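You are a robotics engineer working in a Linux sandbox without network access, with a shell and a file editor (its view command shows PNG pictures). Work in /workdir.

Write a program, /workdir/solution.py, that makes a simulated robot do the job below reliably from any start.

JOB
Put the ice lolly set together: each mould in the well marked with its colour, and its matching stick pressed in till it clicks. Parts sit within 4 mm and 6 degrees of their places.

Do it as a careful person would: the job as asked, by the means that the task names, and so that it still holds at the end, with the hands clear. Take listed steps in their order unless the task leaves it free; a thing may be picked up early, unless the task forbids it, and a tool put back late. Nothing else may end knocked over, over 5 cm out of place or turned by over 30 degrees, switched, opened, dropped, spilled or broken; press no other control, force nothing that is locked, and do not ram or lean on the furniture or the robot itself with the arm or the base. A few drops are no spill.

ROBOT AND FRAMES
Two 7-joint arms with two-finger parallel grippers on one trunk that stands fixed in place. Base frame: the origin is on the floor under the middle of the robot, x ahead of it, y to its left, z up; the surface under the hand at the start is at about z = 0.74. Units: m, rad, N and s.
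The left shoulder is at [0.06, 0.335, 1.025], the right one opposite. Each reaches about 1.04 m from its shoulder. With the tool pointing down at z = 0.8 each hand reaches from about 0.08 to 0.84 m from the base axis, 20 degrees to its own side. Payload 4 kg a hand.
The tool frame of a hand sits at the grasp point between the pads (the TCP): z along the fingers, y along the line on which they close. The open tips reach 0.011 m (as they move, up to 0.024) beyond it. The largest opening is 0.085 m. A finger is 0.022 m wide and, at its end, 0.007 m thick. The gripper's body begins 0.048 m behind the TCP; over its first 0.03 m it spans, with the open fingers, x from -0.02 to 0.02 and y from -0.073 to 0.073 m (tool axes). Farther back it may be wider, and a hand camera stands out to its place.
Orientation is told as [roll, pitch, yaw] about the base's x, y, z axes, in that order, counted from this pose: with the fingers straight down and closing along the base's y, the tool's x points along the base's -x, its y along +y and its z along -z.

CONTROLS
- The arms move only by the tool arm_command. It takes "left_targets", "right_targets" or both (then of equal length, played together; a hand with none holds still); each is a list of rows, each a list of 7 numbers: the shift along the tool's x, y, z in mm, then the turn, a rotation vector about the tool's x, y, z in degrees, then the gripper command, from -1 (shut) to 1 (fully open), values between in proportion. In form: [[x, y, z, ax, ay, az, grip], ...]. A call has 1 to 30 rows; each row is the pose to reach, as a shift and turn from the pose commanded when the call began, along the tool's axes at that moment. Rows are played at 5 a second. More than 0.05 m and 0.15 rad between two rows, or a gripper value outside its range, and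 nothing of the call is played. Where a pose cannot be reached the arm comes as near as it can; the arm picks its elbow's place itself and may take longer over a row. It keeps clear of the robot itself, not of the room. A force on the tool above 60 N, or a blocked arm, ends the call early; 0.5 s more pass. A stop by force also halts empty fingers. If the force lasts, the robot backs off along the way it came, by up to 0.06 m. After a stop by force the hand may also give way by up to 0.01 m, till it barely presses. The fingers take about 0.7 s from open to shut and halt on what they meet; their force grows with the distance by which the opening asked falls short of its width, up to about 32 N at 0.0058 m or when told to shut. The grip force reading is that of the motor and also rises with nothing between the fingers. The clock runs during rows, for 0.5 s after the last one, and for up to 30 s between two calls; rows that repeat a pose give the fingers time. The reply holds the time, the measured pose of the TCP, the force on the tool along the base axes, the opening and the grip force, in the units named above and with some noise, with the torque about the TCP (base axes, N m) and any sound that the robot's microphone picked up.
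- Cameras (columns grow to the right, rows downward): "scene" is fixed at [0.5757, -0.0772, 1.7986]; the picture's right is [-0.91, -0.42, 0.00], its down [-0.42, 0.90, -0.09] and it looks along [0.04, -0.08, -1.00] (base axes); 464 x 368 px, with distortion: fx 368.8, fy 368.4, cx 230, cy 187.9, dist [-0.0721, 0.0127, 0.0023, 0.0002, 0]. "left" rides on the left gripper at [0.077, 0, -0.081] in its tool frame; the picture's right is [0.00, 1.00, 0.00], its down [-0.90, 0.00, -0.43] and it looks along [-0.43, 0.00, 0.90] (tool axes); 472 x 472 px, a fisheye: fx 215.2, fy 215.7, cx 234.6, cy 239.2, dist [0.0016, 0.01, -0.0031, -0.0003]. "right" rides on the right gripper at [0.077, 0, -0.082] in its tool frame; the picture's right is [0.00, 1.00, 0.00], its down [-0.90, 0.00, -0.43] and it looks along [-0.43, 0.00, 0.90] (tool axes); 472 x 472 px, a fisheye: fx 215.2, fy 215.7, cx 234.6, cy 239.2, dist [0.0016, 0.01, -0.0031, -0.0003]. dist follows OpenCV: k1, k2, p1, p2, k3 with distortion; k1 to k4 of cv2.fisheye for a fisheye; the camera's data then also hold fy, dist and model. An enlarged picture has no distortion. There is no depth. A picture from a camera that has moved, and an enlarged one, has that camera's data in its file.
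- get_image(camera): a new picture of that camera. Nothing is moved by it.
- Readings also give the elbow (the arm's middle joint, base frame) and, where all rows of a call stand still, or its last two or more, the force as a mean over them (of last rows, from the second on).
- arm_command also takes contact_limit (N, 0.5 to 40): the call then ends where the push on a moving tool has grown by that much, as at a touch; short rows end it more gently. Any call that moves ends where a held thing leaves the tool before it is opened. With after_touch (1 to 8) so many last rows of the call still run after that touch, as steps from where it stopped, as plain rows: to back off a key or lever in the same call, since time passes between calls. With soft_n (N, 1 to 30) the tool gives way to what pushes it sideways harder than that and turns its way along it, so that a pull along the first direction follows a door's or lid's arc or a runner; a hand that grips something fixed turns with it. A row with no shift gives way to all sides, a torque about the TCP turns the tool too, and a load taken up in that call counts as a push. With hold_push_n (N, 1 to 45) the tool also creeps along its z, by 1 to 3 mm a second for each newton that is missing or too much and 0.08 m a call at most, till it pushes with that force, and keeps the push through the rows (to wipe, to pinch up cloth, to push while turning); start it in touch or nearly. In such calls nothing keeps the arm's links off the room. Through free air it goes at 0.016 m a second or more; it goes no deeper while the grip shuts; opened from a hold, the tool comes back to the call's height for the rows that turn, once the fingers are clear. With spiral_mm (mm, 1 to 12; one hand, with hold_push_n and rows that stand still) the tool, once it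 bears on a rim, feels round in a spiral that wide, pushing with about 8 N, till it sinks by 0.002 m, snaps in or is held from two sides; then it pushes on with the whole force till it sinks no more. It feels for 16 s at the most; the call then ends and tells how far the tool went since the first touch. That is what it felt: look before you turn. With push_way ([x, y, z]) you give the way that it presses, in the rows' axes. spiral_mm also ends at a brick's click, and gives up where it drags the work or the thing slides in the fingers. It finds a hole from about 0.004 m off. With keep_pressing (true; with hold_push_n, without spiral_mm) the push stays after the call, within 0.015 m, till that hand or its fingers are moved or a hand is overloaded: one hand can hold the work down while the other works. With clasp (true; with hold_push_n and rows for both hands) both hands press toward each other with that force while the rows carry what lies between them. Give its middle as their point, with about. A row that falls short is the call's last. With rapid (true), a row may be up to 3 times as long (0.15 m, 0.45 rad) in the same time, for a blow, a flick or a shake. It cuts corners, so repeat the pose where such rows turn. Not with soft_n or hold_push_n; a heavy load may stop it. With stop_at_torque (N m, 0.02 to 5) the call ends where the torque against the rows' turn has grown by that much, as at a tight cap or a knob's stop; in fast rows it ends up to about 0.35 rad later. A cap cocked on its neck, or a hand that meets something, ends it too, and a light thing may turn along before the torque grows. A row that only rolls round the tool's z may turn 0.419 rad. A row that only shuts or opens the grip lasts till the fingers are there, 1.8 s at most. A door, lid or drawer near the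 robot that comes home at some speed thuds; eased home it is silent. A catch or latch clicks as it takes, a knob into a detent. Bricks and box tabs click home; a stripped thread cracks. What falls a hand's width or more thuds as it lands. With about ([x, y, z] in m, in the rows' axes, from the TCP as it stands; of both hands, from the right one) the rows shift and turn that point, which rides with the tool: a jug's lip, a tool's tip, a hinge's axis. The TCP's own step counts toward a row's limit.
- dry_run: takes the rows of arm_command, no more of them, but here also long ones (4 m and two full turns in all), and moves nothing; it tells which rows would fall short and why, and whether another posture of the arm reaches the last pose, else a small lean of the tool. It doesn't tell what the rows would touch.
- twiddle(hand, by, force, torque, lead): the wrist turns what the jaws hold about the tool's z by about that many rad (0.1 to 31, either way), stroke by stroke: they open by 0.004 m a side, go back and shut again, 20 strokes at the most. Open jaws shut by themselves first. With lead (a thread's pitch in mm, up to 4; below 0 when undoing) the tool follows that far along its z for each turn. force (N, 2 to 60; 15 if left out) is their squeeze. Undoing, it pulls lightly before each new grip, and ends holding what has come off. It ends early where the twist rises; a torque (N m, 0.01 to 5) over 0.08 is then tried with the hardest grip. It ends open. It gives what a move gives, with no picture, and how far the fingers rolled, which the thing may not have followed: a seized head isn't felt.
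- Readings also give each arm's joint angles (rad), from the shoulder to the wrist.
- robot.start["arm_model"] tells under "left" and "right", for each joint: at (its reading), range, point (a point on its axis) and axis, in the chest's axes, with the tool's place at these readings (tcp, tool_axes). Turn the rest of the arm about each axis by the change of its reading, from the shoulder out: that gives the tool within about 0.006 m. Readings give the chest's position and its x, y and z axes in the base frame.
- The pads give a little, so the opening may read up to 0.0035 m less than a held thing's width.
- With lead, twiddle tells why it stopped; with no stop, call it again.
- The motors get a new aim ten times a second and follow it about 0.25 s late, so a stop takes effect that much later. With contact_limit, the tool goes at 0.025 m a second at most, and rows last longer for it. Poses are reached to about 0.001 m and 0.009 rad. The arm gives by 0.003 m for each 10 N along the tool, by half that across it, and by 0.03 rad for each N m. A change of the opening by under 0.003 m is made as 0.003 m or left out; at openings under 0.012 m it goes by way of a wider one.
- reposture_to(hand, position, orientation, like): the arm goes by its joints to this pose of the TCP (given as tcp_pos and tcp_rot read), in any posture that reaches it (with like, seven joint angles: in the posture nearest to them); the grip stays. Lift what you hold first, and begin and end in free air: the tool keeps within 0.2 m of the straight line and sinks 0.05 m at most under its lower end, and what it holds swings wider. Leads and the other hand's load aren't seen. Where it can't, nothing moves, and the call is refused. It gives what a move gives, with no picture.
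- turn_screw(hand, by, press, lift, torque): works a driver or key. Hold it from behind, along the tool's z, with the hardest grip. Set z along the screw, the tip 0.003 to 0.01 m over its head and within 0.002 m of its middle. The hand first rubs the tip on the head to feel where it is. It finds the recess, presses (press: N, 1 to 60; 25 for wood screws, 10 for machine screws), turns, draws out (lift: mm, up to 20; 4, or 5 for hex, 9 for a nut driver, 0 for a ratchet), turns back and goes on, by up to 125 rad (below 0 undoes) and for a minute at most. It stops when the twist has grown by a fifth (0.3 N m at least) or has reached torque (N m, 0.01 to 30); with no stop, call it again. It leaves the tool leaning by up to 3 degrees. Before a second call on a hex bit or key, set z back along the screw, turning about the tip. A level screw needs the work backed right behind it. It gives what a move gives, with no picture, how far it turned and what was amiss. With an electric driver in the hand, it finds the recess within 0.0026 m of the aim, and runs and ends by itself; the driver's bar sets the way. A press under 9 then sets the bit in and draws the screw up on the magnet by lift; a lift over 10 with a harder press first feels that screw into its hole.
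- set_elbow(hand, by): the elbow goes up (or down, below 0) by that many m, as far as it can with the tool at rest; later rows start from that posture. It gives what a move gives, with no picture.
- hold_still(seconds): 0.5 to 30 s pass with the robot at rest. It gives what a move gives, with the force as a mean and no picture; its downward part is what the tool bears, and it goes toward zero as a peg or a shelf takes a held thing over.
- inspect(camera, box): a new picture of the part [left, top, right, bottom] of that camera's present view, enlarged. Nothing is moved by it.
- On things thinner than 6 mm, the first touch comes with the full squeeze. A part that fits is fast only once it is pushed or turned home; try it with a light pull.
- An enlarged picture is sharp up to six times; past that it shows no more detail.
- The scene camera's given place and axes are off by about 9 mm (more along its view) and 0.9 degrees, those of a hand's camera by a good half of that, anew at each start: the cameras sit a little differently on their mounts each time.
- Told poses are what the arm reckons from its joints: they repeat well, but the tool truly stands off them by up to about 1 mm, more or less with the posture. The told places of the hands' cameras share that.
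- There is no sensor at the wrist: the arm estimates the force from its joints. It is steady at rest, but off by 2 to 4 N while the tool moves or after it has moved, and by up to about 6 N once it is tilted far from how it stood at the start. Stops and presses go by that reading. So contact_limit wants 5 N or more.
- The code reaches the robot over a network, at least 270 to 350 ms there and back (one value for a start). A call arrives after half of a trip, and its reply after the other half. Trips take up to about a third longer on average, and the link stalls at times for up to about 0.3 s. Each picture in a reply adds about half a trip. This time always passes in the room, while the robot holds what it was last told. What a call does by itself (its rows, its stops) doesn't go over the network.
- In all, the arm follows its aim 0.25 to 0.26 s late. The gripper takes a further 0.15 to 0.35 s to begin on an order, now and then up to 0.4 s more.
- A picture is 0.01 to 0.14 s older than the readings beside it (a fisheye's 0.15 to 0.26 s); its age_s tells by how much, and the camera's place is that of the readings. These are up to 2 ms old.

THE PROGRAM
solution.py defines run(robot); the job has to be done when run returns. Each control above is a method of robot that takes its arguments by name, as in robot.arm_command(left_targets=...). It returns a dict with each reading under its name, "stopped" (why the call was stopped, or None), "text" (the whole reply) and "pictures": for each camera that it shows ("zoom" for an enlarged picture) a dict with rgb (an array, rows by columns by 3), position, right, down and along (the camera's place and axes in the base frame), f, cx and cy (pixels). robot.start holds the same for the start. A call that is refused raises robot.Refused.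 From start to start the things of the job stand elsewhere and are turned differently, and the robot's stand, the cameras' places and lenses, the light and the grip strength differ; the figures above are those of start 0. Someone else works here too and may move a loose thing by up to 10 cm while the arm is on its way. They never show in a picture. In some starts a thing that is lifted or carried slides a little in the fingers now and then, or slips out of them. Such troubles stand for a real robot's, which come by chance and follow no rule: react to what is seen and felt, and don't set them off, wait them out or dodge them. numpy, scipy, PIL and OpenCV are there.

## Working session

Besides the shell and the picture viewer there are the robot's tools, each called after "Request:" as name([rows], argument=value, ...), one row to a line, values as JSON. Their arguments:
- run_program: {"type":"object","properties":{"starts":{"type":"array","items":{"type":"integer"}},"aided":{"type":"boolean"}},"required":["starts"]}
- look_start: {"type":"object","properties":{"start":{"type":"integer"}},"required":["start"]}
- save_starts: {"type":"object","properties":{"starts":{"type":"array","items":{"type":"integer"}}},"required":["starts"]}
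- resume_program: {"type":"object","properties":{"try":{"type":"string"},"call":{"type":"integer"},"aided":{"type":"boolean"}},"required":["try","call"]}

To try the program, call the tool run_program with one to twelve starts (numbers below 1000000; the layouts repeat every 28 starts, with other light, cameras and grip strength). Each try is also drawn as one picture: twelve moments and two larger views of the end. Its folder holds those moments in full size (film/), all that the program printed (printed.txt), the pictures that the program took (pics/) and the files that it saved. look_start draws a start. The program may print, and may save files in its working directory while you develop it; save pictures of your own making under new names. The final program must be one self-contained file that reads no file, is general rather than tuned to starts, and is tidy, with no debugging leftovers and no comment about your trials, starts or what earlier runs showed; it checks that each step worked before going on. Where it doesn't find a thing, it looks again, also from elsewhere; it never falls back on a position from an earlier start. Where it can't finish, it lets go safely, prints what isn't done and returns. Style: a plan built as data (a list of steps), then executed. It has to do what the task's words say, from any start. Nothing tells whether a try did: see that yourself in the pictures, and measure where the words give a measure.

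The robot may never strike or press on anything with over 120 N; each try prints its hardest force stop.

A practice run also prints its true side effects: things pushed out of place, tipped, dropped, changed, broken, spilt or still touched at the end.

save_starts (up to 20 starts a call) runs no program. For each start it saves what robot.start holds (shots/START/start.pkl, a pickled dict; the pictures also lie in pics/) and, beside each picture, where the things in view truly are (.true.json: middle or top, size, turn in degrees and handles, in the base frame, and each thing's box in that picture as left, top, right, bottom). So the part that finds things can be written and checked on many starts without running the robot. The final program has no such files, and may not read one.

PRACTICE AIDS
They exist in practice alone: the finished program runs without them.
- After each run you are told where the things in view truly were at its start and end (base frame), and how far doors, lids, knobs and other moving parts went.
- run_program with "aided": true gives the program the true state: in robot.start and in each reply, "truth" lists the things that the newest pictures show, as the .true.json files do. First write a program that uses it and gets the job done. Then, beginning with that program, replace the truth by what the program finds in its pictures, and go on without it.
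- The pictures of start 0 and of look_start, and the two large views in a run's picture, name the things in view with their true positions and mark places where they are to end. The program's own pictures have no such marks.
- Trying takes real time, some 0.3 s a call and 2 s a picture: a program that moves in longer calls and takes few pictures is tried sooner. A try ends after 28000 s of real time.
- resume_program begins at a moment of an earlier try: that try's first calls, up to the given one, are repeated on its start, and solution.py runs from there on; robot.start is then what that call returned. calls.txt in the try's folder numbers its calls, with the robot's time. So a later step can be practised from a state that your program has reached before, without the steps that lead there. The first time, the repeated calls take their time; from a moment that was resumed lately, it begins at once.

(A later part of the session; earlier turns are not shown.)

View /workdir/v/all0.png

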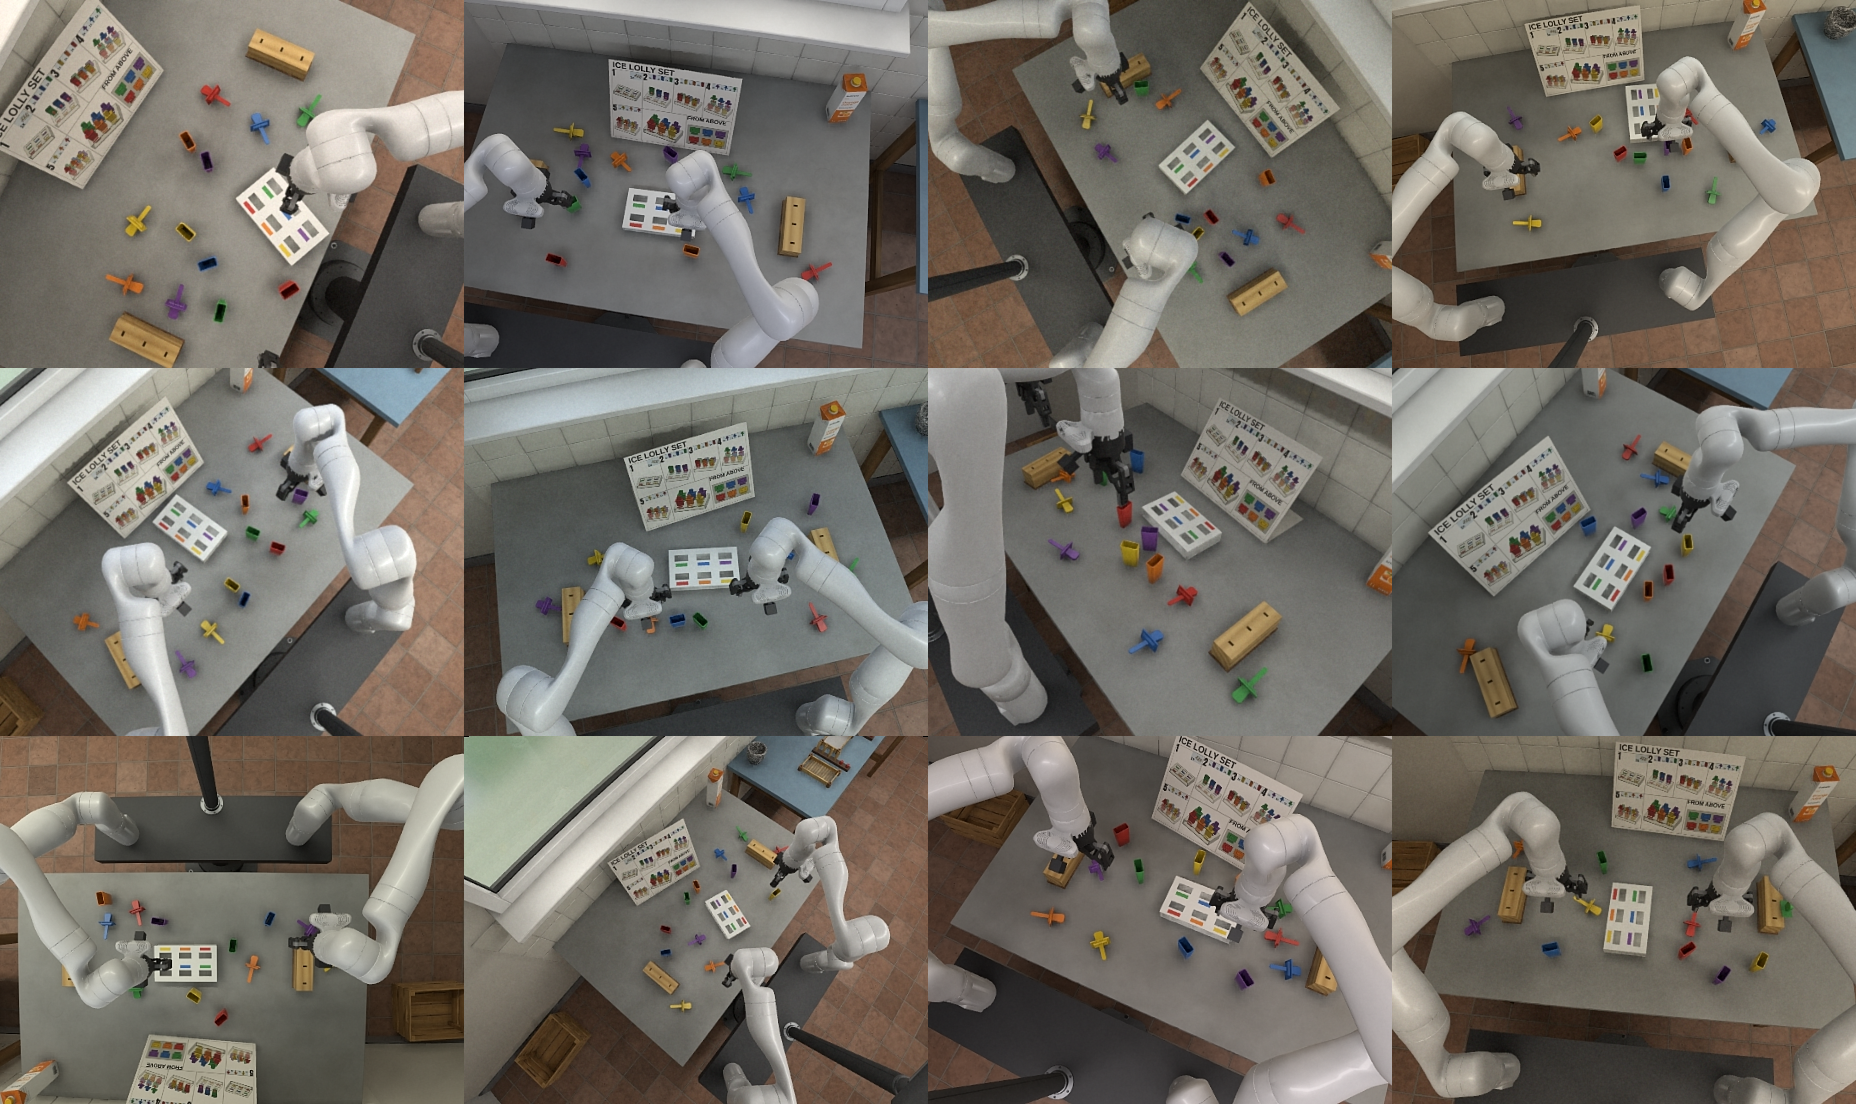

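View /workdir/v/all12.png

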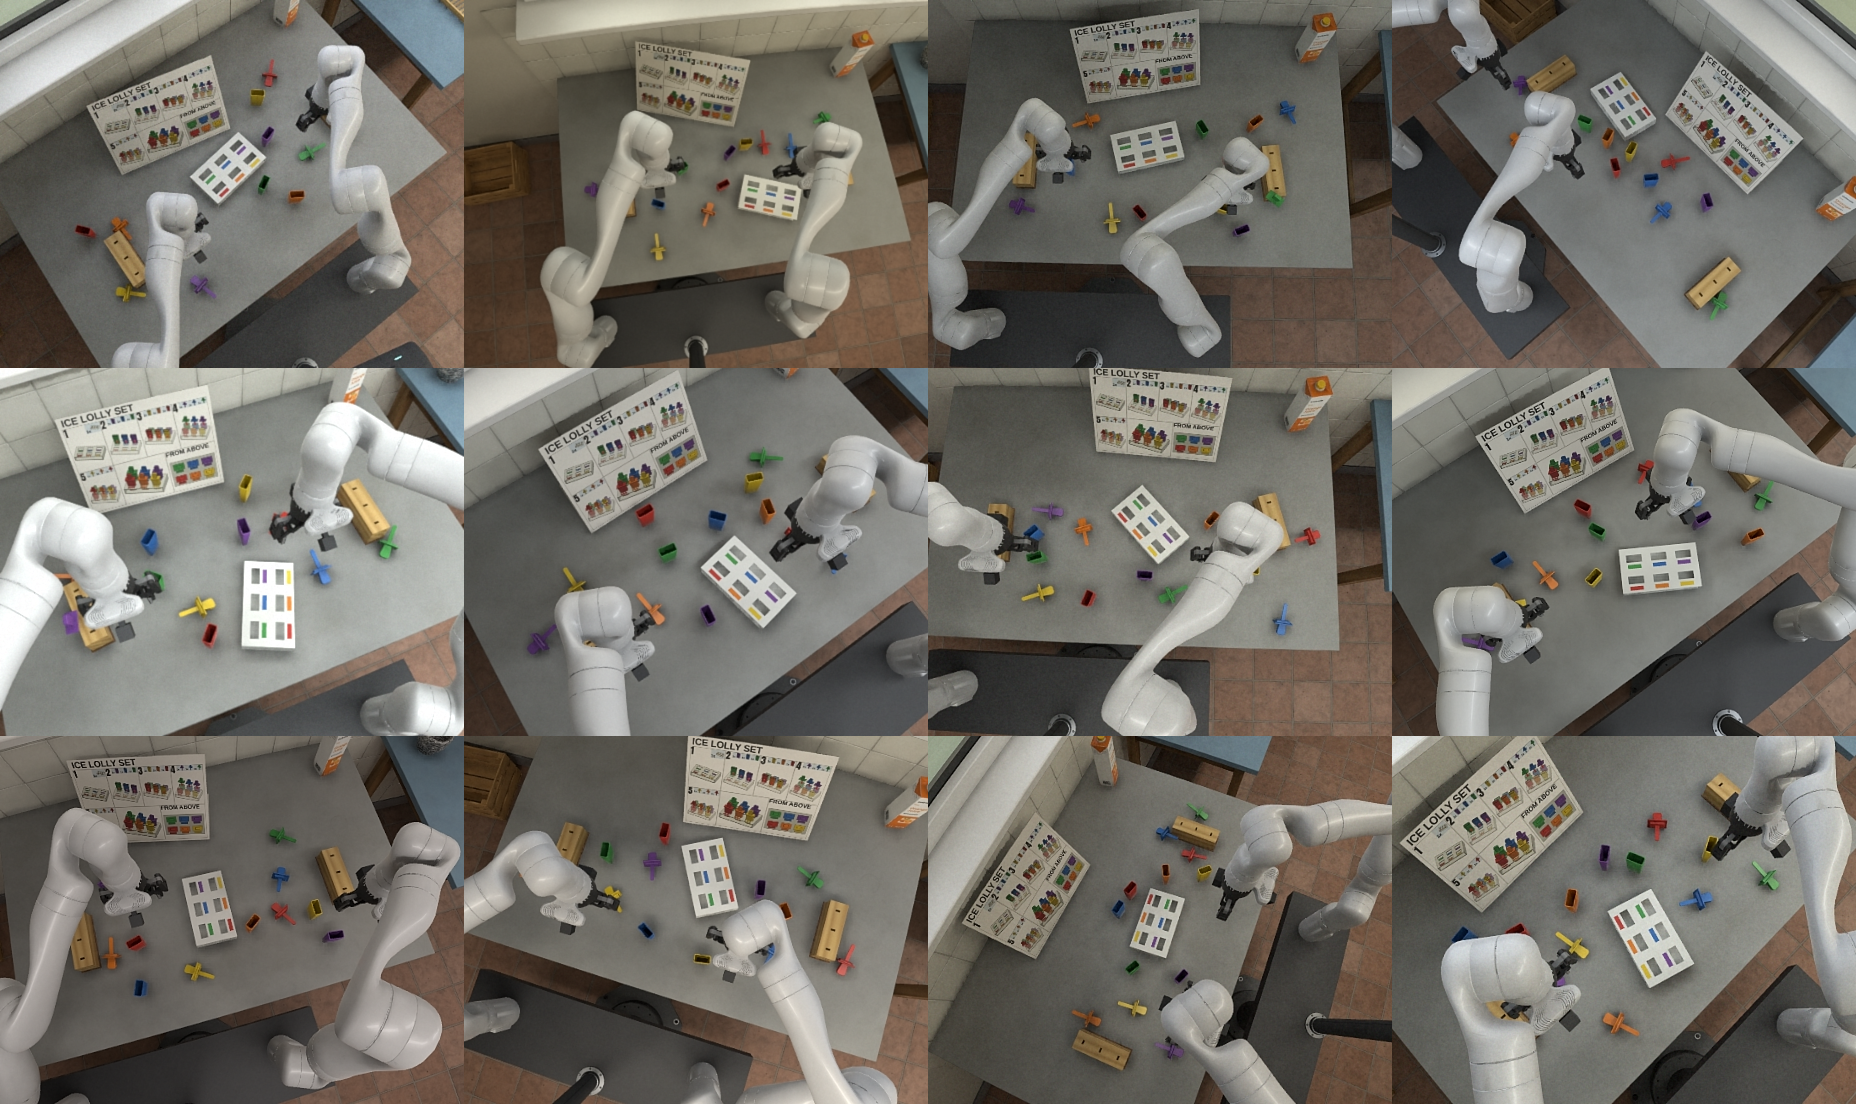

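```bash
cd /workdir; cat > tr.py <<'E'
import json,pickle
def truth(s):
    T={}
    for c in ['scene','left','right']:
        for t in json.load(open(f'/workdir/shots/{s}/pics/000_{c}.true.json'))['things']:
            T[t['name']]=t
    return T
E
python3 -c "
from tr import *
import numpy as np
names=set()
for s in range(28):
    T=truth(s); names|=set(T)
    f=lambda n: '%.2f,%.2f,%d'%(*T[n]['centre'][:2],T[n]['yaw']) if n in T else '-'
    print(s,'stand',f('lolly stand'),T['lolly stand']['size'],'hold',f('stick holder'),'| S',' '.join(f(c+' lolly stick') for c in ['red','green','blue','orange','yellow','purple']), set((T[n]['tilt'],tuple(T[n]['size']),T[n]['centre'][2]) for n in T if 'lolly stick' in n or 'mould' in n))
print(names)
for c in ['red','green','blue','orange','yellow','purple']:
  for k in ['stick','mould']:
    P=np.array([truth(s)[c+' lolly '+k]['centre'] for s in range(28) if c+' lolly '+k in truth(s)]); print(c,k,P.min(0),P.max(0))
"
```

```text
0 stand 0.47,-0.16,154 [0.236, 0.136, 0.04] hold 0.66,0.30,-90 | S 0.78,-0.39,77 0.52,-0.47,170 0.62,-0.36,45 0.78,0.19,-88 0.82,0.02,164 0.63,0.17,-173 {(0, (0.05, 0.026, 0.085), 0.782), (106, (0.058, 0.034, 0.104), 0.76)}
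1 stand 0.54,-0.15,-89 [0.236, 0.136, 0.04] hold 0.56,-0.58,-90 | S 0.43,-0.68,-147 0.72,-0.38,171 0.63,-0.43,112 0.70,0.01,141 0.79,0.22,6 0.70,0.15,94 {(0, (0.05, 0.026, 0.085), 0.782), (106, (0.058, 0.034, 0.104), 0.76)}
2 stand 0.68,0.01,13 [0.236, 0.136, 0.04] hold 0.61,0.40,-90 | S 0.83,-0.35,-157 0.46,-0.31,-172 0.68,-0.31,39 0.70,0.25,-88 0.43,0.34,-44 0.41,0.18,-161 {(0, (0.05, 0.026, 0.085), 0.782), (106, (0.058, 0.034, 0.104), 0.76)}
3 stand 0.72,-0.34,-4 [0.236, 0.136, 0.04] hold 0.56,-0.68,-90 | S 0.68,-0.52,111 0.36,-0.55,-109 0.59,-0.82,33 0.68,-0.03,27 0.35,0.17,-8 0.79,0.19,-69 {(0, (0.05, 0.026, 0.085), 0.782), (106, (0.058, 0.034, 0.104), 0.76)}
4 stand 0.71,-0.16,-175 [0.236, 0.136, 0.04] hold 0.54,0.31,-106 | S 0.76,-0.60,163 0.42,-0.48,-1 0.74,-0.35,109 0.74,0.32,119 0.40,0.05,89 0.40,0.19,-103 {(0, (0.05, 0.026, 0.085), 0.782), (106, (0.058, 0.034, 0.104), 0.76)}
5 stand 0.61,-0.11,-99 [0.236, 0.136, 0.04] hold 0.53,0.34,-95 | S 0.36,-0.44,-74 0.49,-0.60,-137 0.59,-0.40,46 0.48,0.10,-95 0.73,0.23,-176 0.59,0.43,152 {(0, (0.05, 0.026, 0.085), 0.782), (106, (0.058, 0.034, 0.104), 0.76), (99, (0.058, 0.034, 0.104), 0.759)}
6 stand 0.69,-0.13,87 [0.236, 0.136, 0.04] hold 0.50,0.39,-80 | S 0.52,-0.34,91 0.48,-0.62,-90 0.36,-0.39,92 0.52,0.32,104 0.46,0.20,-4 0.35,0.01,25 {(0, (0.05, 0.026, 0.085), 0.782), (106, (0.058, 0.034, 0.104), 0.76)}
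7 stand 0.60,-0.14,-89 [0.236, 0.136, 0.04] hold 0.61,-0.58,-90 | S 0.79,-0.56,179 0.53,-0.40,88 0.66,-0.49,-59 0.81,0.32,30 0.50,0.07,15 0.61,0.18,101 {(0, (0.05, 0.026, 0.085), 0.782), (106, (0.058, 0.034, 0.104), 0.76)}
8 stand 0.56,-0.09,-89 [0.236, 0.136, 0.04] hold 0.56,-0.53,-90 | S 0.37,-0.28,-72 0.65,-0.29,93 0.42,-0.40,-90 0.58,0.16,-104 0.55,0.47,-149 0.42,0.37,148 {(0, (0.05, 0.026, 0.085), 0.782), (106, (0.058, 0.034, 0.104), 0.76)}
9 stand 0.55,-0.27,-21 [0.236, 0.136, 0.04] hold 0.61,-0.68,-90 | S 0.54,-0.78,148 0.79,-0.73,-103 0.79,-0.53,74 0.44,-0.01,145 0.45,0.24,-50 0.59,-0.06,-22 {(0, (0.05, 0.026, 0.085), 0.782), (106, (0.058, 0.034, 0.104), 0.76)}
10 stand 0.57,-0.18,-90 [0.236, 0.136, 0.04] hold 0.56,-0.58,-90 | S 0.57,-0.43,180 0.67,-0.39,32 0.49,-0.47,17 0.36,0.26,19 0.34,0.06,131 0.57,0.19,133 {(0, (0.05, 0.026, 0.085), 0.782), (106, (0.058, 0.034, 0.104), 0.76)}
11 stand 0.56,0.01,179 [0.236, 0.136, 0.04] hold 0.65,-0.46,-91 | S 0.57,-0.21,-100 0.62,-0.50,5 0.80,-0.23,-170 0.80,0.42,78 0.60,0.15,-22 0.49,0.51,-145 {(0, (0.05, 0.026, 0.085), 0.782), (106, (0.058, 0.034, 0.104), 0.76), (2, (0.058, 0.034, 0.104), 0.8)}
12 stand 0.62,-0.20,-81 [0.236, 0.136, 0.04] hold 0.56,-0.63,-90 | S 0.84,-0.55,-136 0.50,-0.48,170 0.30,-0.55,-49 0.66,0.21,96 0.47,0.30,135 0.34,0.10,105 {(0, (0.05, 0.026, 0.085), 0.782), (106, (0.058, 0.034, 0.104), 0.76)}
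13 stand 0.47,-0.37,-110 [0.236, 0.136, 0.04] hold 0.56,-0.68,-90 | S 0.70,-0.39,-87 0.77,-0.66,20 0.67,-0.51,-89 0.43,-0.11,64 0.34,0.09,-91 0.59,0.31,169 {(0, (0.05, 0.026, 0.085), 0.782), (106, (0.058, 0.034, 0.104), 0.76)}
14 stand 0.67,-0.17,-76 [0.236, 0.136, 0.04] hold 0.61,0.25,-90 | S 0.59,-0.45,-74 0.49,-0.61,54 0.81,-0.68,109 0.76,0.05,27 0.42,-0.06,-83 0.45,0.25,162 {(0, (0.05, 0.026, 0.085), 0.782), (106, (0.058, 0.034, 0.104), 0.76), (3, (0.058, 0.034, 0.104), 0.8)}
15 stand 0.77,-0.04,82 [0.236, 0.136, 0.04] hold 0.65,0.23,-93 | S 0.77,-0.33,-124 0.52,-0.78,106 0.60,-0.43,95 0.40,0.10,-178 0.49,0.03,-46 0.54,0.28,143 {(0, (0.05, 0.026, 0.085), 0.782), (106, (0.058, 0.034, 0.104), 0.76)}
16 stand 0.42,-0.18,-23 [0.236, 0.136, 0.04] hold 0.59,-0.56,-88 | S 0.64,-0.31,33 0.47,-0.59,-135 0.48,-0.36,-86 0.70,0.31,-15 0.48,0.00,6 0.55,0.32,-8 {(0, (0.05, 0.026, 0.085), 0.782), (106, (0.058, 0.034, 0.104), 0.76), (5, (0.058, 0.034, 0.104), 0.799)}
17 stand 0.47,-0.10,-169 [0.236, 0.136, 0.04] hold 0.56,0.35,-90 | S 0.50,-0.28,9 0.76,-0.38,133 0.38,-0.35,40 0.56,0.17,-82 0.73,0.31,-90 0.65,0.45,-171 {(0, (0.05, 0.026, 0.085), 0.782), (106, (0.058, 0.034, 0.104), 0.76)}
18 stand 0.60,-0.25,-137 [0.236, 0.136, 0.04] hold 0.62,-0.66,-75 | S 0.58,-0.78,-160 0.38,-0.34,-152 0.31,-0.69,-96 0.57,-0.04,108 0.36,0.10,22 0.64,0.10,-2 {(0, (0.05, 0.026, 0.085), 0.782), (106, (0.058, 0.034, 0.104), 0.76)}
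19 stand 0.42,-0.11,-120 [0.236, 0.136, 0.04] hold 0.57,0.34,-89 | S 0.71,-0.26,31 0.42,-0.54,-154 0.57,-0.35,-105 0.61,0.19,-84 0.57,0.30,-112 0.56,0.46,-48 {(0, (0.05, 0.026, 0.085), 0.782), (106, (0.058, 0.034, 0.104), 0.76), (2, (0.058, 0.034, 0.104), 0.8)}
20 stand 0.56,-0.23,-2 [0.236, 0.136, 0.04] hold 0.56,0.20,-90 | S 0.48,-0.47,117 0.75,-0.55,134 0.60,-0.49,63 0.50,0.12,-104 0.36,-0.14,146 0.74,0.09,114 {(0, (0.05, 0.026, 0.085), 0.782), (106, (0.058, 0.034, 0.104), 0.76)}
21 stand 0.67,-0.17,29 [0.236, 0.136, 0.04] hold 0.61,-0.58,-90 | S 0.54,-0.66,-95 0.77,-0.48,-16 0.48,-0.43,72 0.53,0.40,54 0.51,0.11,139 0.65,0.02,109 {(0, (0.05, 0.026, 0.085), 0.782), (106, (0.058, 0.034, 0.104), 0.76)}
22 stand 0.61,-0.12,94 [0.236, 0.136, 0.04] hold 0.61,0.35,-90 | S 0.58,-0.44,90 0.64,-0.64,-100 0.71,-0.49,77 0.70,0.28,-90 0.57,0.19,-84 0.40,0.27,-88 {(0, (0.05, 0.026, 0.085), 0.782), (106, (0.058, 0.034, 0.104), 0.76)}
23 stand 0.50,-0.22,164 [0.236, 0.136, 0.04] hold 0.61,-0.68,-90 | S 0.72,-0.47,43 0.40,-0.58,-87 0.48,-0.39,-26 0.39,0.00,110 0.64,-0.05,-79 0.60,0.07,-26 {(0, (0.05, 0.026, 0.085), 0.782), (106, (0.058, 0.034, 0.104), 0.76)}
24 stand 0.67,-0.09,-157 [0.236, 0.136, 0.04] hold 0.61,-0.58,-90 | S 0.47,-0.27,121 0.36,-0.48,-43 0.74,-0.70,143 0.48,0.38,-18 0.38,-0.07,95 0.69,0.41,52 {(0, (0.05, 0.026, 0.085), 0.782), (106, (0.058, 0.034, 0.104), 0.76)}
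25 stand 0.59,-0.09,-84 [0.236, 0.136, 0.04] hold 0.56,-0.63,-90 | S 0.64,-0.31,-60 0.53,-0.55,-101 0.41,-0.70,-119 0.51,0.11,-109 0.41,0.08,-83 0.65,0.14,-55 {(0, (0.05, 0.026, 0.085), 0.782), (106, (0.058, 0.034, 0.104), 0.76)}
26 stand 0.70,-0.09,-34 [0.236, 0.136, 0.04] hold 0.66,0.35,-90 | S 0.72,-0.33,6 0.49,-0.23,130 0.45,-0.58,58 0.55,0.22,-122 0.74,0.43,111 0.80,0.14,-125 {(0, (0.05, 0.026, 0.085), 0.782), (106, (0.058, 0.034, 0.104), 0.76)}
27 stand 0.65,-0.07,-11 [0.236, 0.136, 0.04] hold 0.56,0.40,-90 | S 0.79,-0.45,7 0.81,-0.30,13 0.53,-0.22,177 0.74,0.13,167 0.58,0.28,-110 0.72,0.20,-178 {(0, (0.05, 0.026, 0.085), 0.782), (106, (0.058, 0.034, 0.104), 0.76)}
{'leaflet', 'orange lolly stick', 'blue lolly stick', 'yellow lolly mould', 'blue lolly mould', 'orange lolly mould', 'red lolly mould', 'purple lolly stick', 'stick holder', 'yellow lolly stick', 'purple lolly mould', 'lolly stand', 'green lolly mould', 'red lolly stick', 'green lolly stick'}
red stick [ 0.362 -0.781  0.76 ] [ 0.839 -0.207  0.76 ]
red mould [ 0.333 -0.31   0.782] [0.784 0.313 0.782]
green stick [ 0.362 -0.783  0.759] [ 0.812 -0.23   0.8  ]
green mould [ 0.358 -0.361  0.782] [0.767 0.317 0.782]
blue stick [ 0.305 -0.822  0.76 ] [ 0.813 -0.223  0.76 ]
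blue mould [ 0.36  -0.366  0.782] [0.84  0.282 0.782]
orange stick [ 0.356 -0.114  0.76 ] [0.809 0.423 0.76 ]
orange mould [ 0.318 -0.569  0.782] [ 0.835 -0.112  0.782]
yellow stick [ 0.336 -0.144  0.76 ] [0.822 0.473 0.8  ]
yellow mould [ 0.406 -0.576  0.782] [0.774 0.071 0.782]
purple stick [ 0.342 -0.058  0.76 ] [0.795 0.508 0.799]
purple mould [ 0.356 -0.591  0.782] [0.752 0.057 0.782]
```

```bash
cd /workdir; python3 -c "
from tr import *
import numpy as np
for s in range(28):
    T=truth(s)
    for n in T:
        if 'lolly stick' in n and T[n]['tilt']!=106: print(s,T[n])
    if 'leaflet' in T: print(s,T['leaflet'])
    H=set()
    for c in ['scene','left','right']:
        for t in json.load(open(f'/workdir/shots/{s}/pics/000_{c}.true.json'))['things']:
            if 'holder' in t['name']: H.add((tuple(t['centre']),t['yaw'],tuple(t['size'])))
    print(s,H)
from PIL import Image
W=Image.new('RGB',(1888,1888//2))
for i,(s,c) in enumerate([(11,'right'),(14,'left')]):
    d=pickle.load(open(f'shots/{s}/start.pkl','rb'))
    W.paste(Image.fromarray(d['pictures'][c]['rgb']).resize((944,944),Image.LANCZOS),(944*i,0))
W.save('v/a.png')
"
```

```text
0 {((0.66, 0.3, 0.772), -90.0, (0.068, 0.188, 0.064))}
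1 {((0.56, -0.58, 0.772), -90.0, (0.068, 0.188, 0.064)), ((0.56, 0.3, 0.772), -90.0, (0.068, 0.188, 0.064))}
2 {((0.61, 0.4, 0.772), -90.0, (0.068, 0.188, 0.064))}
3 {((0.56, -0.68, 0.772), -90.0, (0.068, 0.188, 0.064)), ((0.56, 0.2, 0.772), -90.0, (0.068, 0.188, 0.064))}
4 {((0.56, -0.63, 0.772), -90.0, (0.068, 0.188, 0.064)), ((0.543, 0.306, 0.772), -106.0, (0.068, 0.188, 0.064))}
5 {'name': 'green lolly stick', 'centre': [0.494, -0.605, 0.759], 'size': [0.058, 0.034, 0.104], 'yaw': -137.0, 'tilt': 99, 'foot_top_z': [0.734, 0.784], 'box': [69, 207, 92, 240]}
5 {((0.533, 0.345, 0.772), -95.0, (0.068, 0.188, 0.064))}
6 {((0.499, 0.386, 0.772), -80.0, (0.068, 0.188, 0.064))}
7 {((0.693, 0.334, 0.772), -122.0, (0.068, 0.188, 0.064)), ((0.61, -0.58, 0.772), -90.0, (0.068, 0.188, 0.064))}
8 {((0.56, 0.35, 0.772), -90.0, (0.068, 0.188, 0.064)), ((0.56, -0.53, 0.772), -90.0, (0.068, 0.188, 0.064))}
9 {((0.61, -0.68, 0.772), -90.0, (0.068, 0.188, 0.064))}
10 {((0.56, -0.58, 0.772), -90.0, (0.068, 0.188, 0.064)), ((0.56, 0.3, 0.772), -90.0, (0.068, 0.188, 0.064))}
11 {'name': 'green lolly stick', 'centre': [0.622, -0.498, 0.8], 'size': [0.058, 0.034, 0.104], 'yaw': 5.0, 'tilt': 2, 'foot_top_z': [0.747, 0.852], 'box': [77, 250, 102, 281]}
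11 {((0.651, -0.464, 0.772), -91.0, (0.068, 0.188, 0.064)), ((0.61, 0.4, 0.772), -90.0, (0.068, 0.188, 0.064))}
12 {((0.56, 0.25, 0.772), -90.0, (0.068, 0.188, 0.064)), ((0.56, -0.63, 0.772), -90.0, (0.068, 0.188, 0.064))}
13 {((0.56, -0.68, 0.772), -90.0, (0.068, 0.188, 0.064)), ((0.56, 0.2, 0.772), -90.0, (0.068, 0.188, 0.064))}
14 {'name': 'green lolly stick', 'centre': [0.486, -0.606, 0.8], 'size': [0.058, 0.034, 0.104], 'yaw': 54.0, 'tilt': 3, 'foot_top_z': [0.746, 0.853], 'box': [89, 193, 130, 232]}
14 {((0.584, -0.608, 0.772), -84.0, (0.068, 0.188, 0.064)), ((0.61, 0.25, 0.772), -90.0, (0.068, 0.188, 0.064))}
15 {((0.648, 0.228, 0.772), -93.0, (0.068, 0.188, 0.064))}
16 {'name': 'purple lolly stick', 'centre': [0.545, 0.316, 0.799], 'size': [0.058, 0.034, 0.104], 'yaw': -8.0, 'tilt': 5, 'foot_top_z': [0.745, 0.853], 'box': [453, 227, 472, 250]}
16 {((0.567, 0.281, 0.772), -82.0, (0.068, 0.188, 0.064)), ((0.588, -0.555, 0.772), -88.0, (0.068, 0.188, 0.064))}
17 {((0.56, 0.35, 0.772), -90.0, (0.068, 0.188, 0.064))}
18 {((0.624, -0.657, 0.772), -75.0, (0.068, 0.188, 0.064)), ((0.56, 0.25, 0.772), -90.0, (0.068, 0.188, 0.064))}
19 {'name': 'yellow lolly stick', 'centre': [0.566, 0.303, 0.8], 'size': [0.058, 0.034, 0.104], 'yaw': -112.0, 'tilt': 2, 'foot_top_z': [0.746, 0.853], 'box': [424, 220, 456, 246]}
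19 {'name': 'leaflet', 'centre': [0.907, -0.083, 0.873], 'size': [0.42, 0.193, 0.265], 'yaw': -93.0, 'tilt': 0, 'foot_top_z': [0.74, 1.005], 'box': [155, 301, 385, 440]}
19 {((0.572, 0.341, 0.772), -89.0, (0.068, 0.188, 0.064))}
20 {((0.56, -0.68, 0.772), -90.0, (0.068, 0.188, 0.064)), ((0.56, 0.2, 0.772), -90.0, (0.068, 0.188, 0.064))}
21 {((0.61, 0.3, 0.772), -90.0, (0.068, 0.188, 0.064)), ((0.61, -0.58, 0.772), -90.0, (0.068, 0.188, 0.064))}
22 {((0.61, 0.35, 0.772), -90.0, (0.068, 0.188, 0.064))}
23 {((0.61, -0.68, 0.772), -90.0, (0.068, 0.188, 0.064)), ((0.61, 0.2, 0.772), -90.0, (0.068, 0.188, 0.064))}
24 {((0.61, 0.3, 0.772), -90.0, (0.068, 0.188, 0.064)), ((0.61, -0.58, 0.772), -90.0, (0.068, 0.188, 0.064))}
25 {((0.56, 0.25, 0.772), -90.0, (0.068, 0.188, 0.064)), ((0.56, -0.63, 0.772), -90.0, (0.068, 0.188, 0.064))}
26 {((0.66, 0.35, 0.772), -90.0, (0.068, 0.188, 0.064))}
27 {((0.56, -0.48, 0.772), -90.0, (0.068, 0.188, 0.064)), ((0.56, 0.4, 0.772), -90.0, (0.068, 0.188, 0.064))}
```

View /workdir/v/a.png

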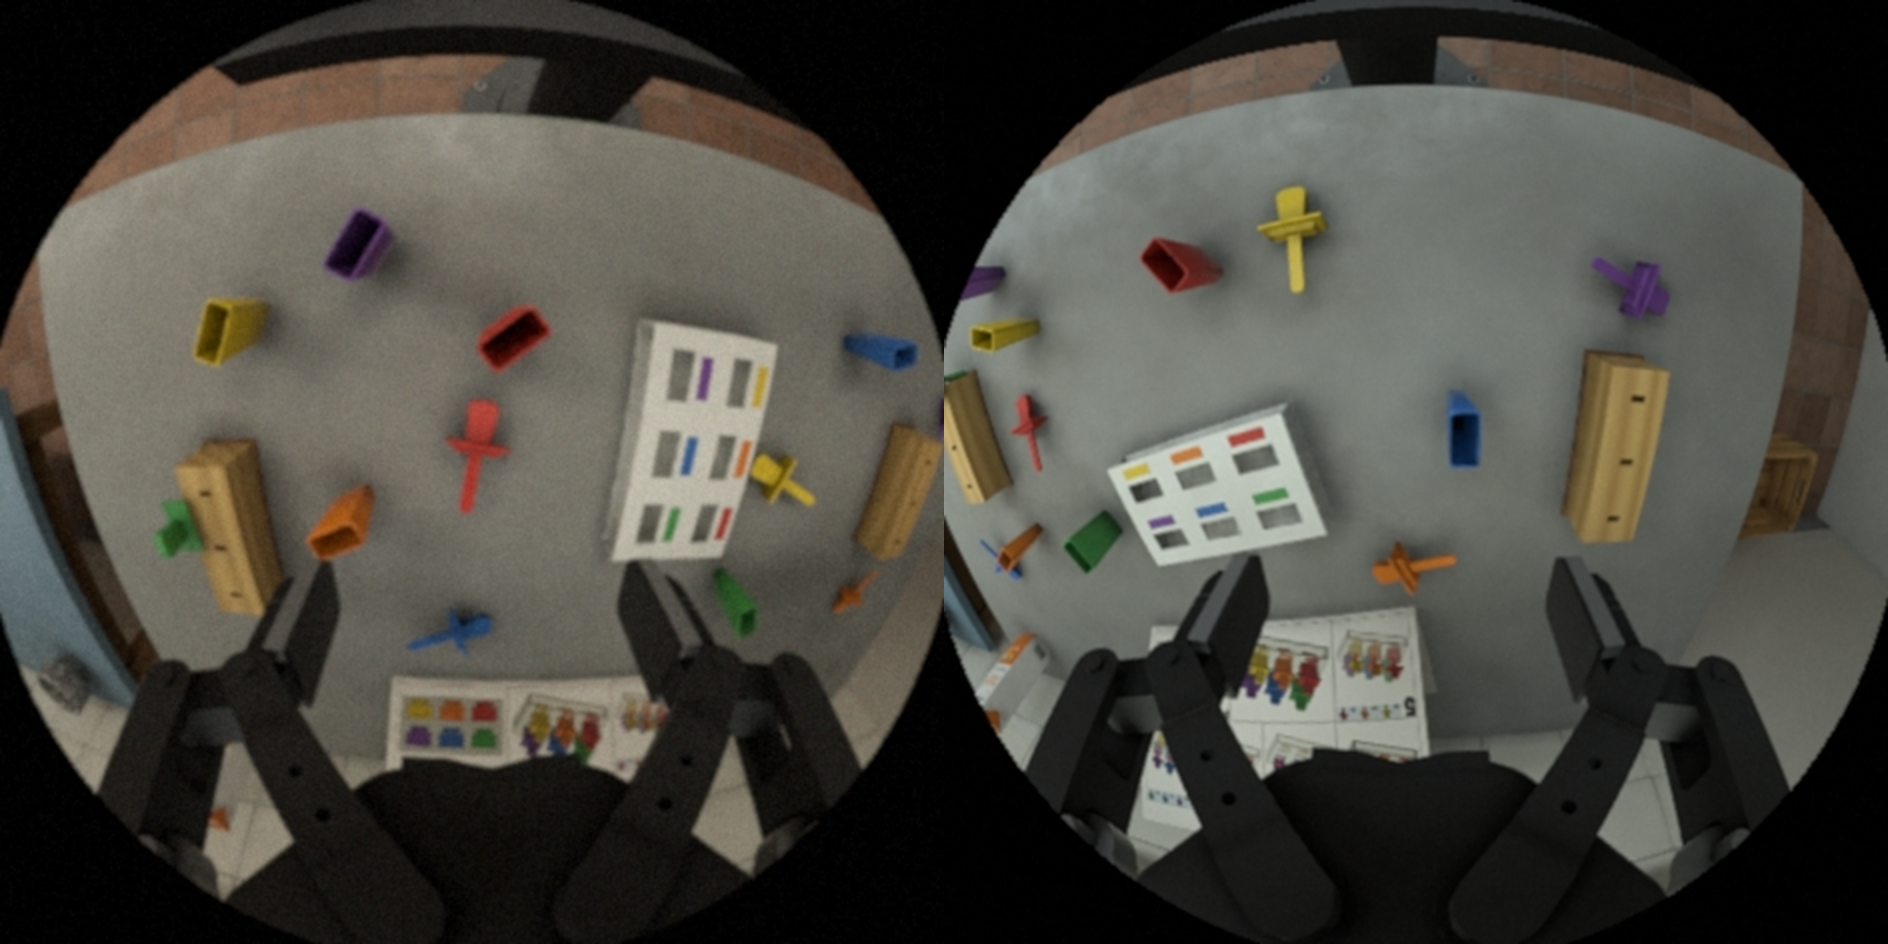

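```bash
cd /workdir; cat > base0.py <<'E'
import numpy as np, pickle, time
from scipy.spatial.transform import Rotation as Rot
R0=np.diag([-1.,1,-1])
def rpy2R(r): return Rot.from_euler('xyz',r).as_matrix()@R0
def R2rpy(R): return Rot.from_matrix(R@R0).as_euler('xyz')
class B:
    def __init__(s,robot):
        s.r=robot; s.last=dict(robot.start); s.grip={'left':1,'right':1}; s.log=[]
    def up(s,o):
        s.last.update(o); return o
    def pose(s,h): return np.array(s.last[h+'_tcp_pos']),rpy2R(s.last[h+'_tcp_rot'])
    def go(s,h,p,R,grip=None,step=0.04,astep=0.13,**kw):
        if grip is not None: s.grip[h]=grip
        while True:
            p0,Rr=s.pose(h); d=Rr.T@(np.array(p)-p0); w=Rot.from_matrix(Rr.T@R).as_rotvec()
            n=int(max(1,np.ceil(np.linalg.norm(d)/step),np.ceil(np.linalg.norm(w)/astep)))
            rows=[[*(d*1000*k/n),*np.degrees(w*k/n),s.grip[h]] for k in range(1,min(n,29)+1)]
            rows.append(rows[-1])
            o=s.up(s.r.arm_command(**{h+'_targets':[[float(v) for v in r] for r in rows]},**kw))
            if n<=29 or o['stopped']: return o
    def pic(s,h,box=None,tag=''):
        o=s.r.get_image(camera=h) if box is None else s.r.inspect(camera=h,box=box)
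        s.up(o); s.log.append((tag,h,box,dict(s.last),o)); return o
    def save(s): pickle.dump(s.log,open('log.pkl','wb'))
E
cat base0.py > solution.py; cat >> solution.py <<'E'
def run(robot):
    b=B(robot)
    t=time.time()
    o=b.go('right',[0.55,-0.467,0.87],rpy2R([0,0,0])); print(o['text'],o.keys(),time.time()-t)
    o=b.pic('right'); print(o['text'],o.keys(),time.time()-t)
    o=b.pic('right',[150,120,320,290]); print(o['text'],{k:(v if k!='rgb' else v.shape) for k,v in o['pictures']['zoom'].items()},time.time()-t)
    o=b.pic('scene',[0,0,170,190]); print(o['text'],{k:(v if k!='rgb' else v.shape) for k,v in o['pictures']['zoom'].items()})
    o=robot.dry_run(right_targets=[[-500,0,0,0,0,0,1]]); print(o)
    o=robot.dry_run(right_targets=[[0,0,0,0,0,90,1],[0,0,0,0,0,179,1]]); print(o)
    o=robot.dry_run(right_targets=[[0,0,0,0,0,-90,1],[0,0,0,0,0,-179,1]]); print(o)
    o=b.go('right',[0.46,-0.48,0.80],rpy2R([0,-0.7,0])); print(o['text'])
    b.pic('right'); b.pic('right',[150,160,320,330])
    o=b.go('right',[0.46,-0.48,0.95],rpy2R([0,0,0]))
    o=b.go('right',[0.75,-0.2,0.90],rpy2R([0,0,0])); print(o['text'])
    b.pic('right'); b.pic('right',[150,150,320,320])
    o=b.go('right',[0.50,-0.16,0.90],rpy2R([0,0,0])); print(o['text'])
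    b.pic('right'); b.pic('right',[100,60,380,340])
    o=b.go('left',[0.69,0.3,0.90],rpy2R([0,0,0])); print(o['text'])
    b.pic('left'); b.pic('left',[150,120,320,290])
    b.save()
E
```

```text
(no output)
```

Request:
run_program(starts=[0], aided=true)

```text
start 0: the program ran to its end; ended at 25 s after 20 calls; force stops 0; side effects: none; picture: runs/003_start0/film.png
truly, at the start (base frame, m): lolly stand middle [0.467, -0.156, 0.76], turned 154.0 degrees; red lolly mould middle [0.377, 0.015, 0.782], turned 57.0 degrees; orange lolly mould middle [0.784, -0.23, 0.782], turned 145.0 degrees; yellow lolly mould middle [0.684, -0.009, 0.782], turned 162.0 degrees; green lolly mould middle [0.517, 0.14, 0.782], turned -79.0 degrees; blue lolly mould middle [0.597, 0.041, 0.782], turned 44.0 degrees; purple lolly mould middle [0.713, -0.201, 0.782], turned -49.0 degrees; red lolly stick middle [0.777, -0.39, 0.76], turned 77.0 degrees; orange lolly stick middle [0.784, 0.192, 0.76], turned -88.0 degrees; yellow lolly stick middle [0.822, 0.02, 0.76], turned 164.0 degrees; green lolly stick middle [0.516, -0.467, 0.76], turned 170.0 degrees; blue lolly stick middle [0.62, -0.358, 0.76], turned 45.0 degrees; purple lolly stick middle [0.63, 0.175, 0.76], turned -173.0 degrees; stick holder middle [0.66, 0.3, 0.772], turned -90.0 degrees
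truly, at the end (base frame, m): lolly stand middle [0.467, -0.156, 0.76], turned 154.0 degrees; red lolly mould middle [0.377, 0.015, 0.782], turned 57.0 degrees; orange lolly mould middle [0.784, -0.23, 0.782], turned 145.0 degrees; yellow lolly mould middle [0.684, -0.009, 0.782], turned 162.0 degrees; green lolly mould middle [0.517, 0.14, 0.782], turned -79.0 degrees; blue lolly mould middle [0.597, 0.041, 0.782], turned 44.0 degrees; purple lolly mould middle [0.713, -0.201, 0.782], turned -49.0 degrees; red lolly stick middle [0.777, -0.39, 0.76], turned 77.0 degrees; orange lolly stick middle [0.784, 0.192, 0.76], turned -88.0 degrees; yellow lolly stick middle [0.822, 0.02, 0.76], turned 164.0 degrees; green lolly stick middle [0.516, -0.467, 0.76], turned 170.0 degrees; blue lolly stick middle [0.62, -0.358, 0.76], turned 45.0 degrees; purple lolly stick middle [0.63, 0.175, 0.76], turned -173.0 degrees; stick holder middle [0.66, 0.3, 0.772], turned -90.0 degrees

right_elbow: [0.1179, -0.7079, 1.2]
right joints allow a turn about the tool's z of: [5.411, -2.094]
chest position: [-0.0001, -0.0001, 1.0247]
chest axes: [[1.0, 0.0, 0.0], [0.0, 1.0, 0.0], [0.0, 0.0, 1.0]]
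t: 16.1
left_tcp_pos: [0.4274, 0.1702, 1.0849]
left_tcp_rot: [0.0, -0.002, 0.0]
left_force: [-1.7, -0.1, 0.0]
left_torque: [-0.16, -0.16, 0.02]
left_width: 0.0853
left_finger_force: 0.1
left_joint angles: [-0.077, 0.271, -0.648, 1.475, 0.164, 1.449, 2.569]
left_elbow: [0.1678, 0.3449, 1.4309]
right_tcp_pos: [0.7513, -0.2012, 0.8986]
right_tcp_rot: [-0.005, 0.0, 0.0]
right_force: [-0.5, -0.3, -1.0]
right_torque: [-0.18, -0.05, 0.25]
right_width: 0.0853
right_finger_force: 0.0
right_joint angles: [0.094, 1.248, -0.864, 0.288, 0.819, 1.702, 2.827]
right_elbow: [0.457, -0.3001, 1.1629]
right joints allow a turn about the tool's z of: [5.934, -0.175]
chest position: [-0.0001, -0.0001, 1.0247]
chest axes: [[1.0, 0.0001, 0.0], [-0.0001, 1.0, 0.0], [0.0, 0.0, 1.0]]
t: 19.9
left_tcp_pos: [0.4274, 0.1702, 1.0848]
left_tcp_rot: [0.0, -0.002, 0.0]
left_force: [-1.8, -0.2, 0.1]
left_torque: [-0.12, -0.26, 0.05]
left_width: 0.0853
left_finger_force: 0.0
left_joint angles: [-0.077, 0.271, -0.648, 1.475, 0.164, 1.449, 2.569]
left_elbow: [0.1678, 0.3449, 1.4309]
right_tcp_pos: [0.4998, -0.1599, 0.8998]
right_tcp_rot: [0.002, -0.004, -0.004]
right_force: [0.5, 0.9, -0.3]
right_torque: [-0.31, -0.08, -0.04]
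right_width: 0.0853
right_finger_force: 0.0
right_joint angles: [-0.234, 0.78, -1.047, 1.625, 0.724, 1.168, 2.154]
right_elbow: [0.3419, -0.406, 1.328]
right joints allow a turn about the tool's z of: [6.283, -1.222]
chest position: [-0.0001, -0.0001, 1.0247]
chest axes: [[1.0, 0.0, 0.0], [0.0, 1.0, 0.0], [0.0, 0.0, 1.0]]
t: 23.6
left_tcp_pos: [0.6899, 0.3001, 0.8996]
left_tcp_rot: [0.0, 0.0, 0.0]
left_force: [-1.1, 0.4, 0.1]
left_torque: [-0.28, -0.25, 0.11]
left_width: 0.0853
left_finger_force: 0.0
left_joint angles: [-0.141, 0.941, -0.492, 0.929, 0.401, 1.351, 2.885]
left_elbow: [0.3941, 0.3839, 1.2752]
right_tcp_pos: [0.5001, -0.1598, 0.8998]
right_tcp_rot: [0.002, -0.004, -0.002]
right_force: [0.0, 1.3, -0.9]
right_torque: [-0.36, -0.15, -0.06]
right_width: 0.0853
right_finger_force: 0.0
right_joint angles: [-0.234, 0.78, -1.045, 1.623, 0.724, 1.168, 2.154]
right_elbow: [0.3419, -0.406, 1.328]
left joints allow a turn about the tool's z of: [0.175, -6.283]
chest position: [-0.0001, -0.0001, 1.0247]
chest axes: [[1.0, 0.0, 0.0], [0.0, 1.0, 0.0], [0.0, 0.0, 1.0]]
```

```bash
cd /workdir; ls -R runs/003_start0; cat runs/003_start0/calls.txt | cut -c1-200; grep -v -E '^(left_|chest|right_(torque|finger|elbow|force))' runs/003_start0/printed.txt | head -60 | cut -c1-900
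```

```text
runs/003_start0:
calls.txt
film
film.png
log.pkl
pics
printed.txt
solution.py

runs/003_start0/film:
00_0s.png
01_0s.png
02_8s.png
03_8s.png
04_8s.png
05_16s.png
06_16s.png
07_24s.png
08_24s.png
09_24s.png
10_25s.png
11_25s.png

runs/003_start0/pics:
000_left.json
000_left.png
000_right.json
000_right.png
000_scene.json
000_scene.png
002_right.json
002_right.png
003_zoom.json
003_zoom.png
004_zoom.json
004_zoom.png
010_right.json
010_right.png
011_zoom.json
011_zoom.png
015_right.json
015_right.png
016_zoom.json
016_zoom.png
018_right.json
018_right.png
019_zoom.json
019_zoom.png
022_left.json
022_left.png
023_zoom.json
023_zoom.png
1 2.6 s arm_command
2 2.9 s get_image
3 3.4 s inspect
4 3.8 s inspect
5 4.2 s dry_run
6 4.6 s dry_run
7 4.9 s dry_run
8 8.0 s arm_command
9 8.3 s get_image
10 8.8 s inspect
11 12.7 s arm_command
12 16.1 s arm_command
13 16.5 s get_image
14 16.9 s inspect
15 19.9 s arm_command
16 20.2 s get_image
17 20.6 s inspect
18 23.6 s arm_command
19 23.9 s get_image
20 24.4 s inspect
t: 2.6
right_tcp_pos: [0.5499, -0.468, 0.87]
right_tcp_rot: [0.002, 0.0, 0.0]
right_width: 0.0853
right_joint angles: [-0.791, 0.857, -0.946, 1.522, 0.735, 1.148, 2.84]
right joints allow a turn about the tool's z of: [6.283, -0.524]
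taken dict_keys(['stopped', 'text', 'taken', 'truth', 'pictures']) 1.9085252285003662
2.34 times; it has an f, cx and cy of its own {'position': array([ 0.4732, -0.4676,  0.9518]), 'right': array([-1.1e-03,  1.0e+00,  4.0e-04]), 'down': array([9.015e-01, 8.000e-04, 4.328e-01]), 'along': array([ 4.328e-01,  9.000e-04, -9.015e-01]), 'f': 504.4, 'cx': 234.5, 'cy': 337.0, 'age_s': 0.233, 'rgb': (472, 472, 3)} 2.4404244422912598
1.87 times; it has an f, cx and cy of its own {'position': array([ 0.5757, -0.0772,  1.7986]), 'right': array([-0.9054, -0.4247,  0.    ]), 'down': array([-0.4228,  0.9014, -0.093 ]), 'along': array([ 0.0395, -0.0842, -0.9957]), 'f': 688.4, 'cx': 460.4, 'cy': 369.8, 'age_s': 0.109, 'rgb': (374, 464, 3)}
{'stopped': None, 'text': 'right hand would fall short: row 1 (row 1: joint 7 at its end (1 is at the shoulder); short by 0.306 m and 0.0 rad; no clear posture reaches the last pose from here)', 'right hand would fall short': 'row 1 (row 1: joint 7 at its end (1 is at the shoulder); short by 0.306 m and 0.0 rad; no clear posture reaches the last pose from here)', 'truth': [{'name': 'lolly stand', 'centre': [0.467, -0.156, 0.76], 'size': [0.236, 0.136, 0.04], 'yaw': 154.0, 'tilt': 0, 'foot_top_z': [0.74, 0.78]}, {'name': 'red lolly mould', 'centre': [0.377, 0.015, 0.782], 'size': [0.05, 0.026, 0.085], 'yaw': 57.0, 'tilt': 0, 'foot_top_z': [0.74, 0.825]}, {'name': 'orange lolly mould', 'centre': [0.784, -0.23, 0.782], 'size': [0.05, 0.026, 0.085], 'yaw': 145.0, 'tilt': 0, 'foot_top_z': [0.74, 0.825]}, {'name': 'yellow lolly mould', 'centre': [0.684, -0.009, 0.782], 'size': [0.05, 0.026, 0.
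{'stopped': None, 'text': 'every row is in reach', 'every row is in reach': '', 'truth': [{'name': 'lolly stand', 'centre': [0.467, -0.156, 0.76], 'size': [0.236, 0.136, 0.04], 'yaw': 154.0, 'tilt': 0, 'foot_top_z': [0.74, 0.78]}, {'name': 'red lolly mould', 'centre': [0.377, 0.015, 0.782], 'size': [0.05, 0.026, 0.085], 'yaw': 57.0, 'tilt': 0, 'foot_top_z': [0.74, 0.825]}, {'name': 'orange lolly mould', 'centre': [0.784, -0.23, 0.782], 'size': [0.05, 0.026, 0.085], 'yaw': 145.0, 'tilt': 0, 'foot_top_z': [0.74, 0.825]}, {'name': 'yellow lolly mould', 'centre': [0.684, -0.009, 0.782], 'size': [0.05, 0.026, 0.085], 'yaw': 162.0, 'tilt': 0, 'foot_top_z': [0.74, 0.825]}, {'name': 'green lolly mould', 'centre': [0.517, 0.14, 0.782], 'size': [0.05, 0.026, 0.085], 'yaw': -79.0, 'tilt': 0, 'foot_top_z': [0.74, 0.825]}, {'name': 'blue lolly mould', 'centre': [0.597, 0.041, 0.782], 'size': [0.05, 0
{'stopped': None, 'text': 'right hand would fall short: row 1, 2 (row 1: joint 6, 7 at its end (1 is at the shoulder); short by 0.001 m and 0.942 rad; another posture of the arm reaches the last pose)', 'right hand would fall short': 'row 1, 2 (row 1: joint 6, 7 at its end (1 is at the shoulder); short by 0.001 m and 0.942 rad; another posture of the arm reaches the last pose)', 'truth': [{'name': 'lolly stand', 'centre': [0.467, -0.156, 0.76], 'size': [0.236, 0.136, 0.04], 'yaw': 154.0, 'tilt': 0, 'foot_top_z': [0.74, 0.78]}, {'name': 'red lolly mould', 'centre': [0.377, 0.015, 0.782], 'size': [0.05, 0.026, 0.085], 'yaw': 57.0, 'tilt': 0, 'foot_top_z': [0.74, 0.825]}, {'name': 'orange lolly mould', 'centre': [0.784, -0.23, 0.782], 'size': [0.05, 0.026, 0.085], 'yaw': 145.0, 'tilt': 0, 'foot_top_z': [0.74, 0.825]}, {'name': 'yellow lolly mould', 'centre': [0.684, -0.009, 0.782], 'size':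 
t: 8.0
right_tcp_pos: [0.4596, -0.4799, 0.8006]
right_tcp_rot: [-0.004, -0.696, 0.004]
right_width: 0.0853
right_joint angles: [-1.393, 1.155, -1.182, 2.48, 2.463, 0.801, 1.578]
right joints allow a turn about the tool's z of: [5.411, -2.094]
t: 16.1
right_tcp_pos: [0.7513, -0.2012, 0.8986]
right_tcp_rot: [-0.005, 0.0, 0.0]
right_width: 0.0853
right_joint angles: [0.094, 1.248, -0.864, 0.288, 0.819, 1.702, 2.827]
right joints allow a turn about the tool's z of: [5.934, -0.175]
t: 19.9
right_tcp_pos: [0.4998, -0.1599, 0.8998]
right_tcp_rot: [0.002, -0.004, -0.004]
right_width: 0.0853
right_joint angles: [-0.234, 0.78, -1.047, 1.625, 0.724, 1.168, 2.154]
right joints allow a turn about the tool's z of: [6.283, -1.222]
t: 23.6
right_tcp_pos: [0.5001, -0.1598, 0.8998]
right_tcp_rot: [0.002, -0.004, -0.002]
right_width: 0.0853
right_joint angles: [-0.234, 0.78, -1.045, 1.623, 0.724, 1.168, 2.154]
left joints allow a turn about the tool's z of: [0.175, -6.283]
```

```bash
cd /workdir; cat > mont.py <<'E'
import sys
from PIL import Image
def mont(files,out,cols=3,sz=620):
    ims=[Image.open(f).convert('RGB') if isinstance(f,str) else Image.fromarray(f) for f in files]
    rows=(len(ims)+cols-1)//cols
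    W=Image.new('RGB',(cols*sz,rows*sz))
    for i,im in enumerate(ims):
        k=sz/max(im.size); W.paste(im.resize((int(im.width*k),int(im.height*k)),Image.LANCZOS),(sz*(i%cols),sz*(i//cols)))
    W.save(out)
if __name__=='__main__':
    mont(sys.argv[3:],'/workdir/v/a.png',int(sys.argv[1]),int(sys.argv[2]))
E
python3 mont.py 3 600 runs/003_start0/pics/*zoom.png
```

```text
(no output)
```

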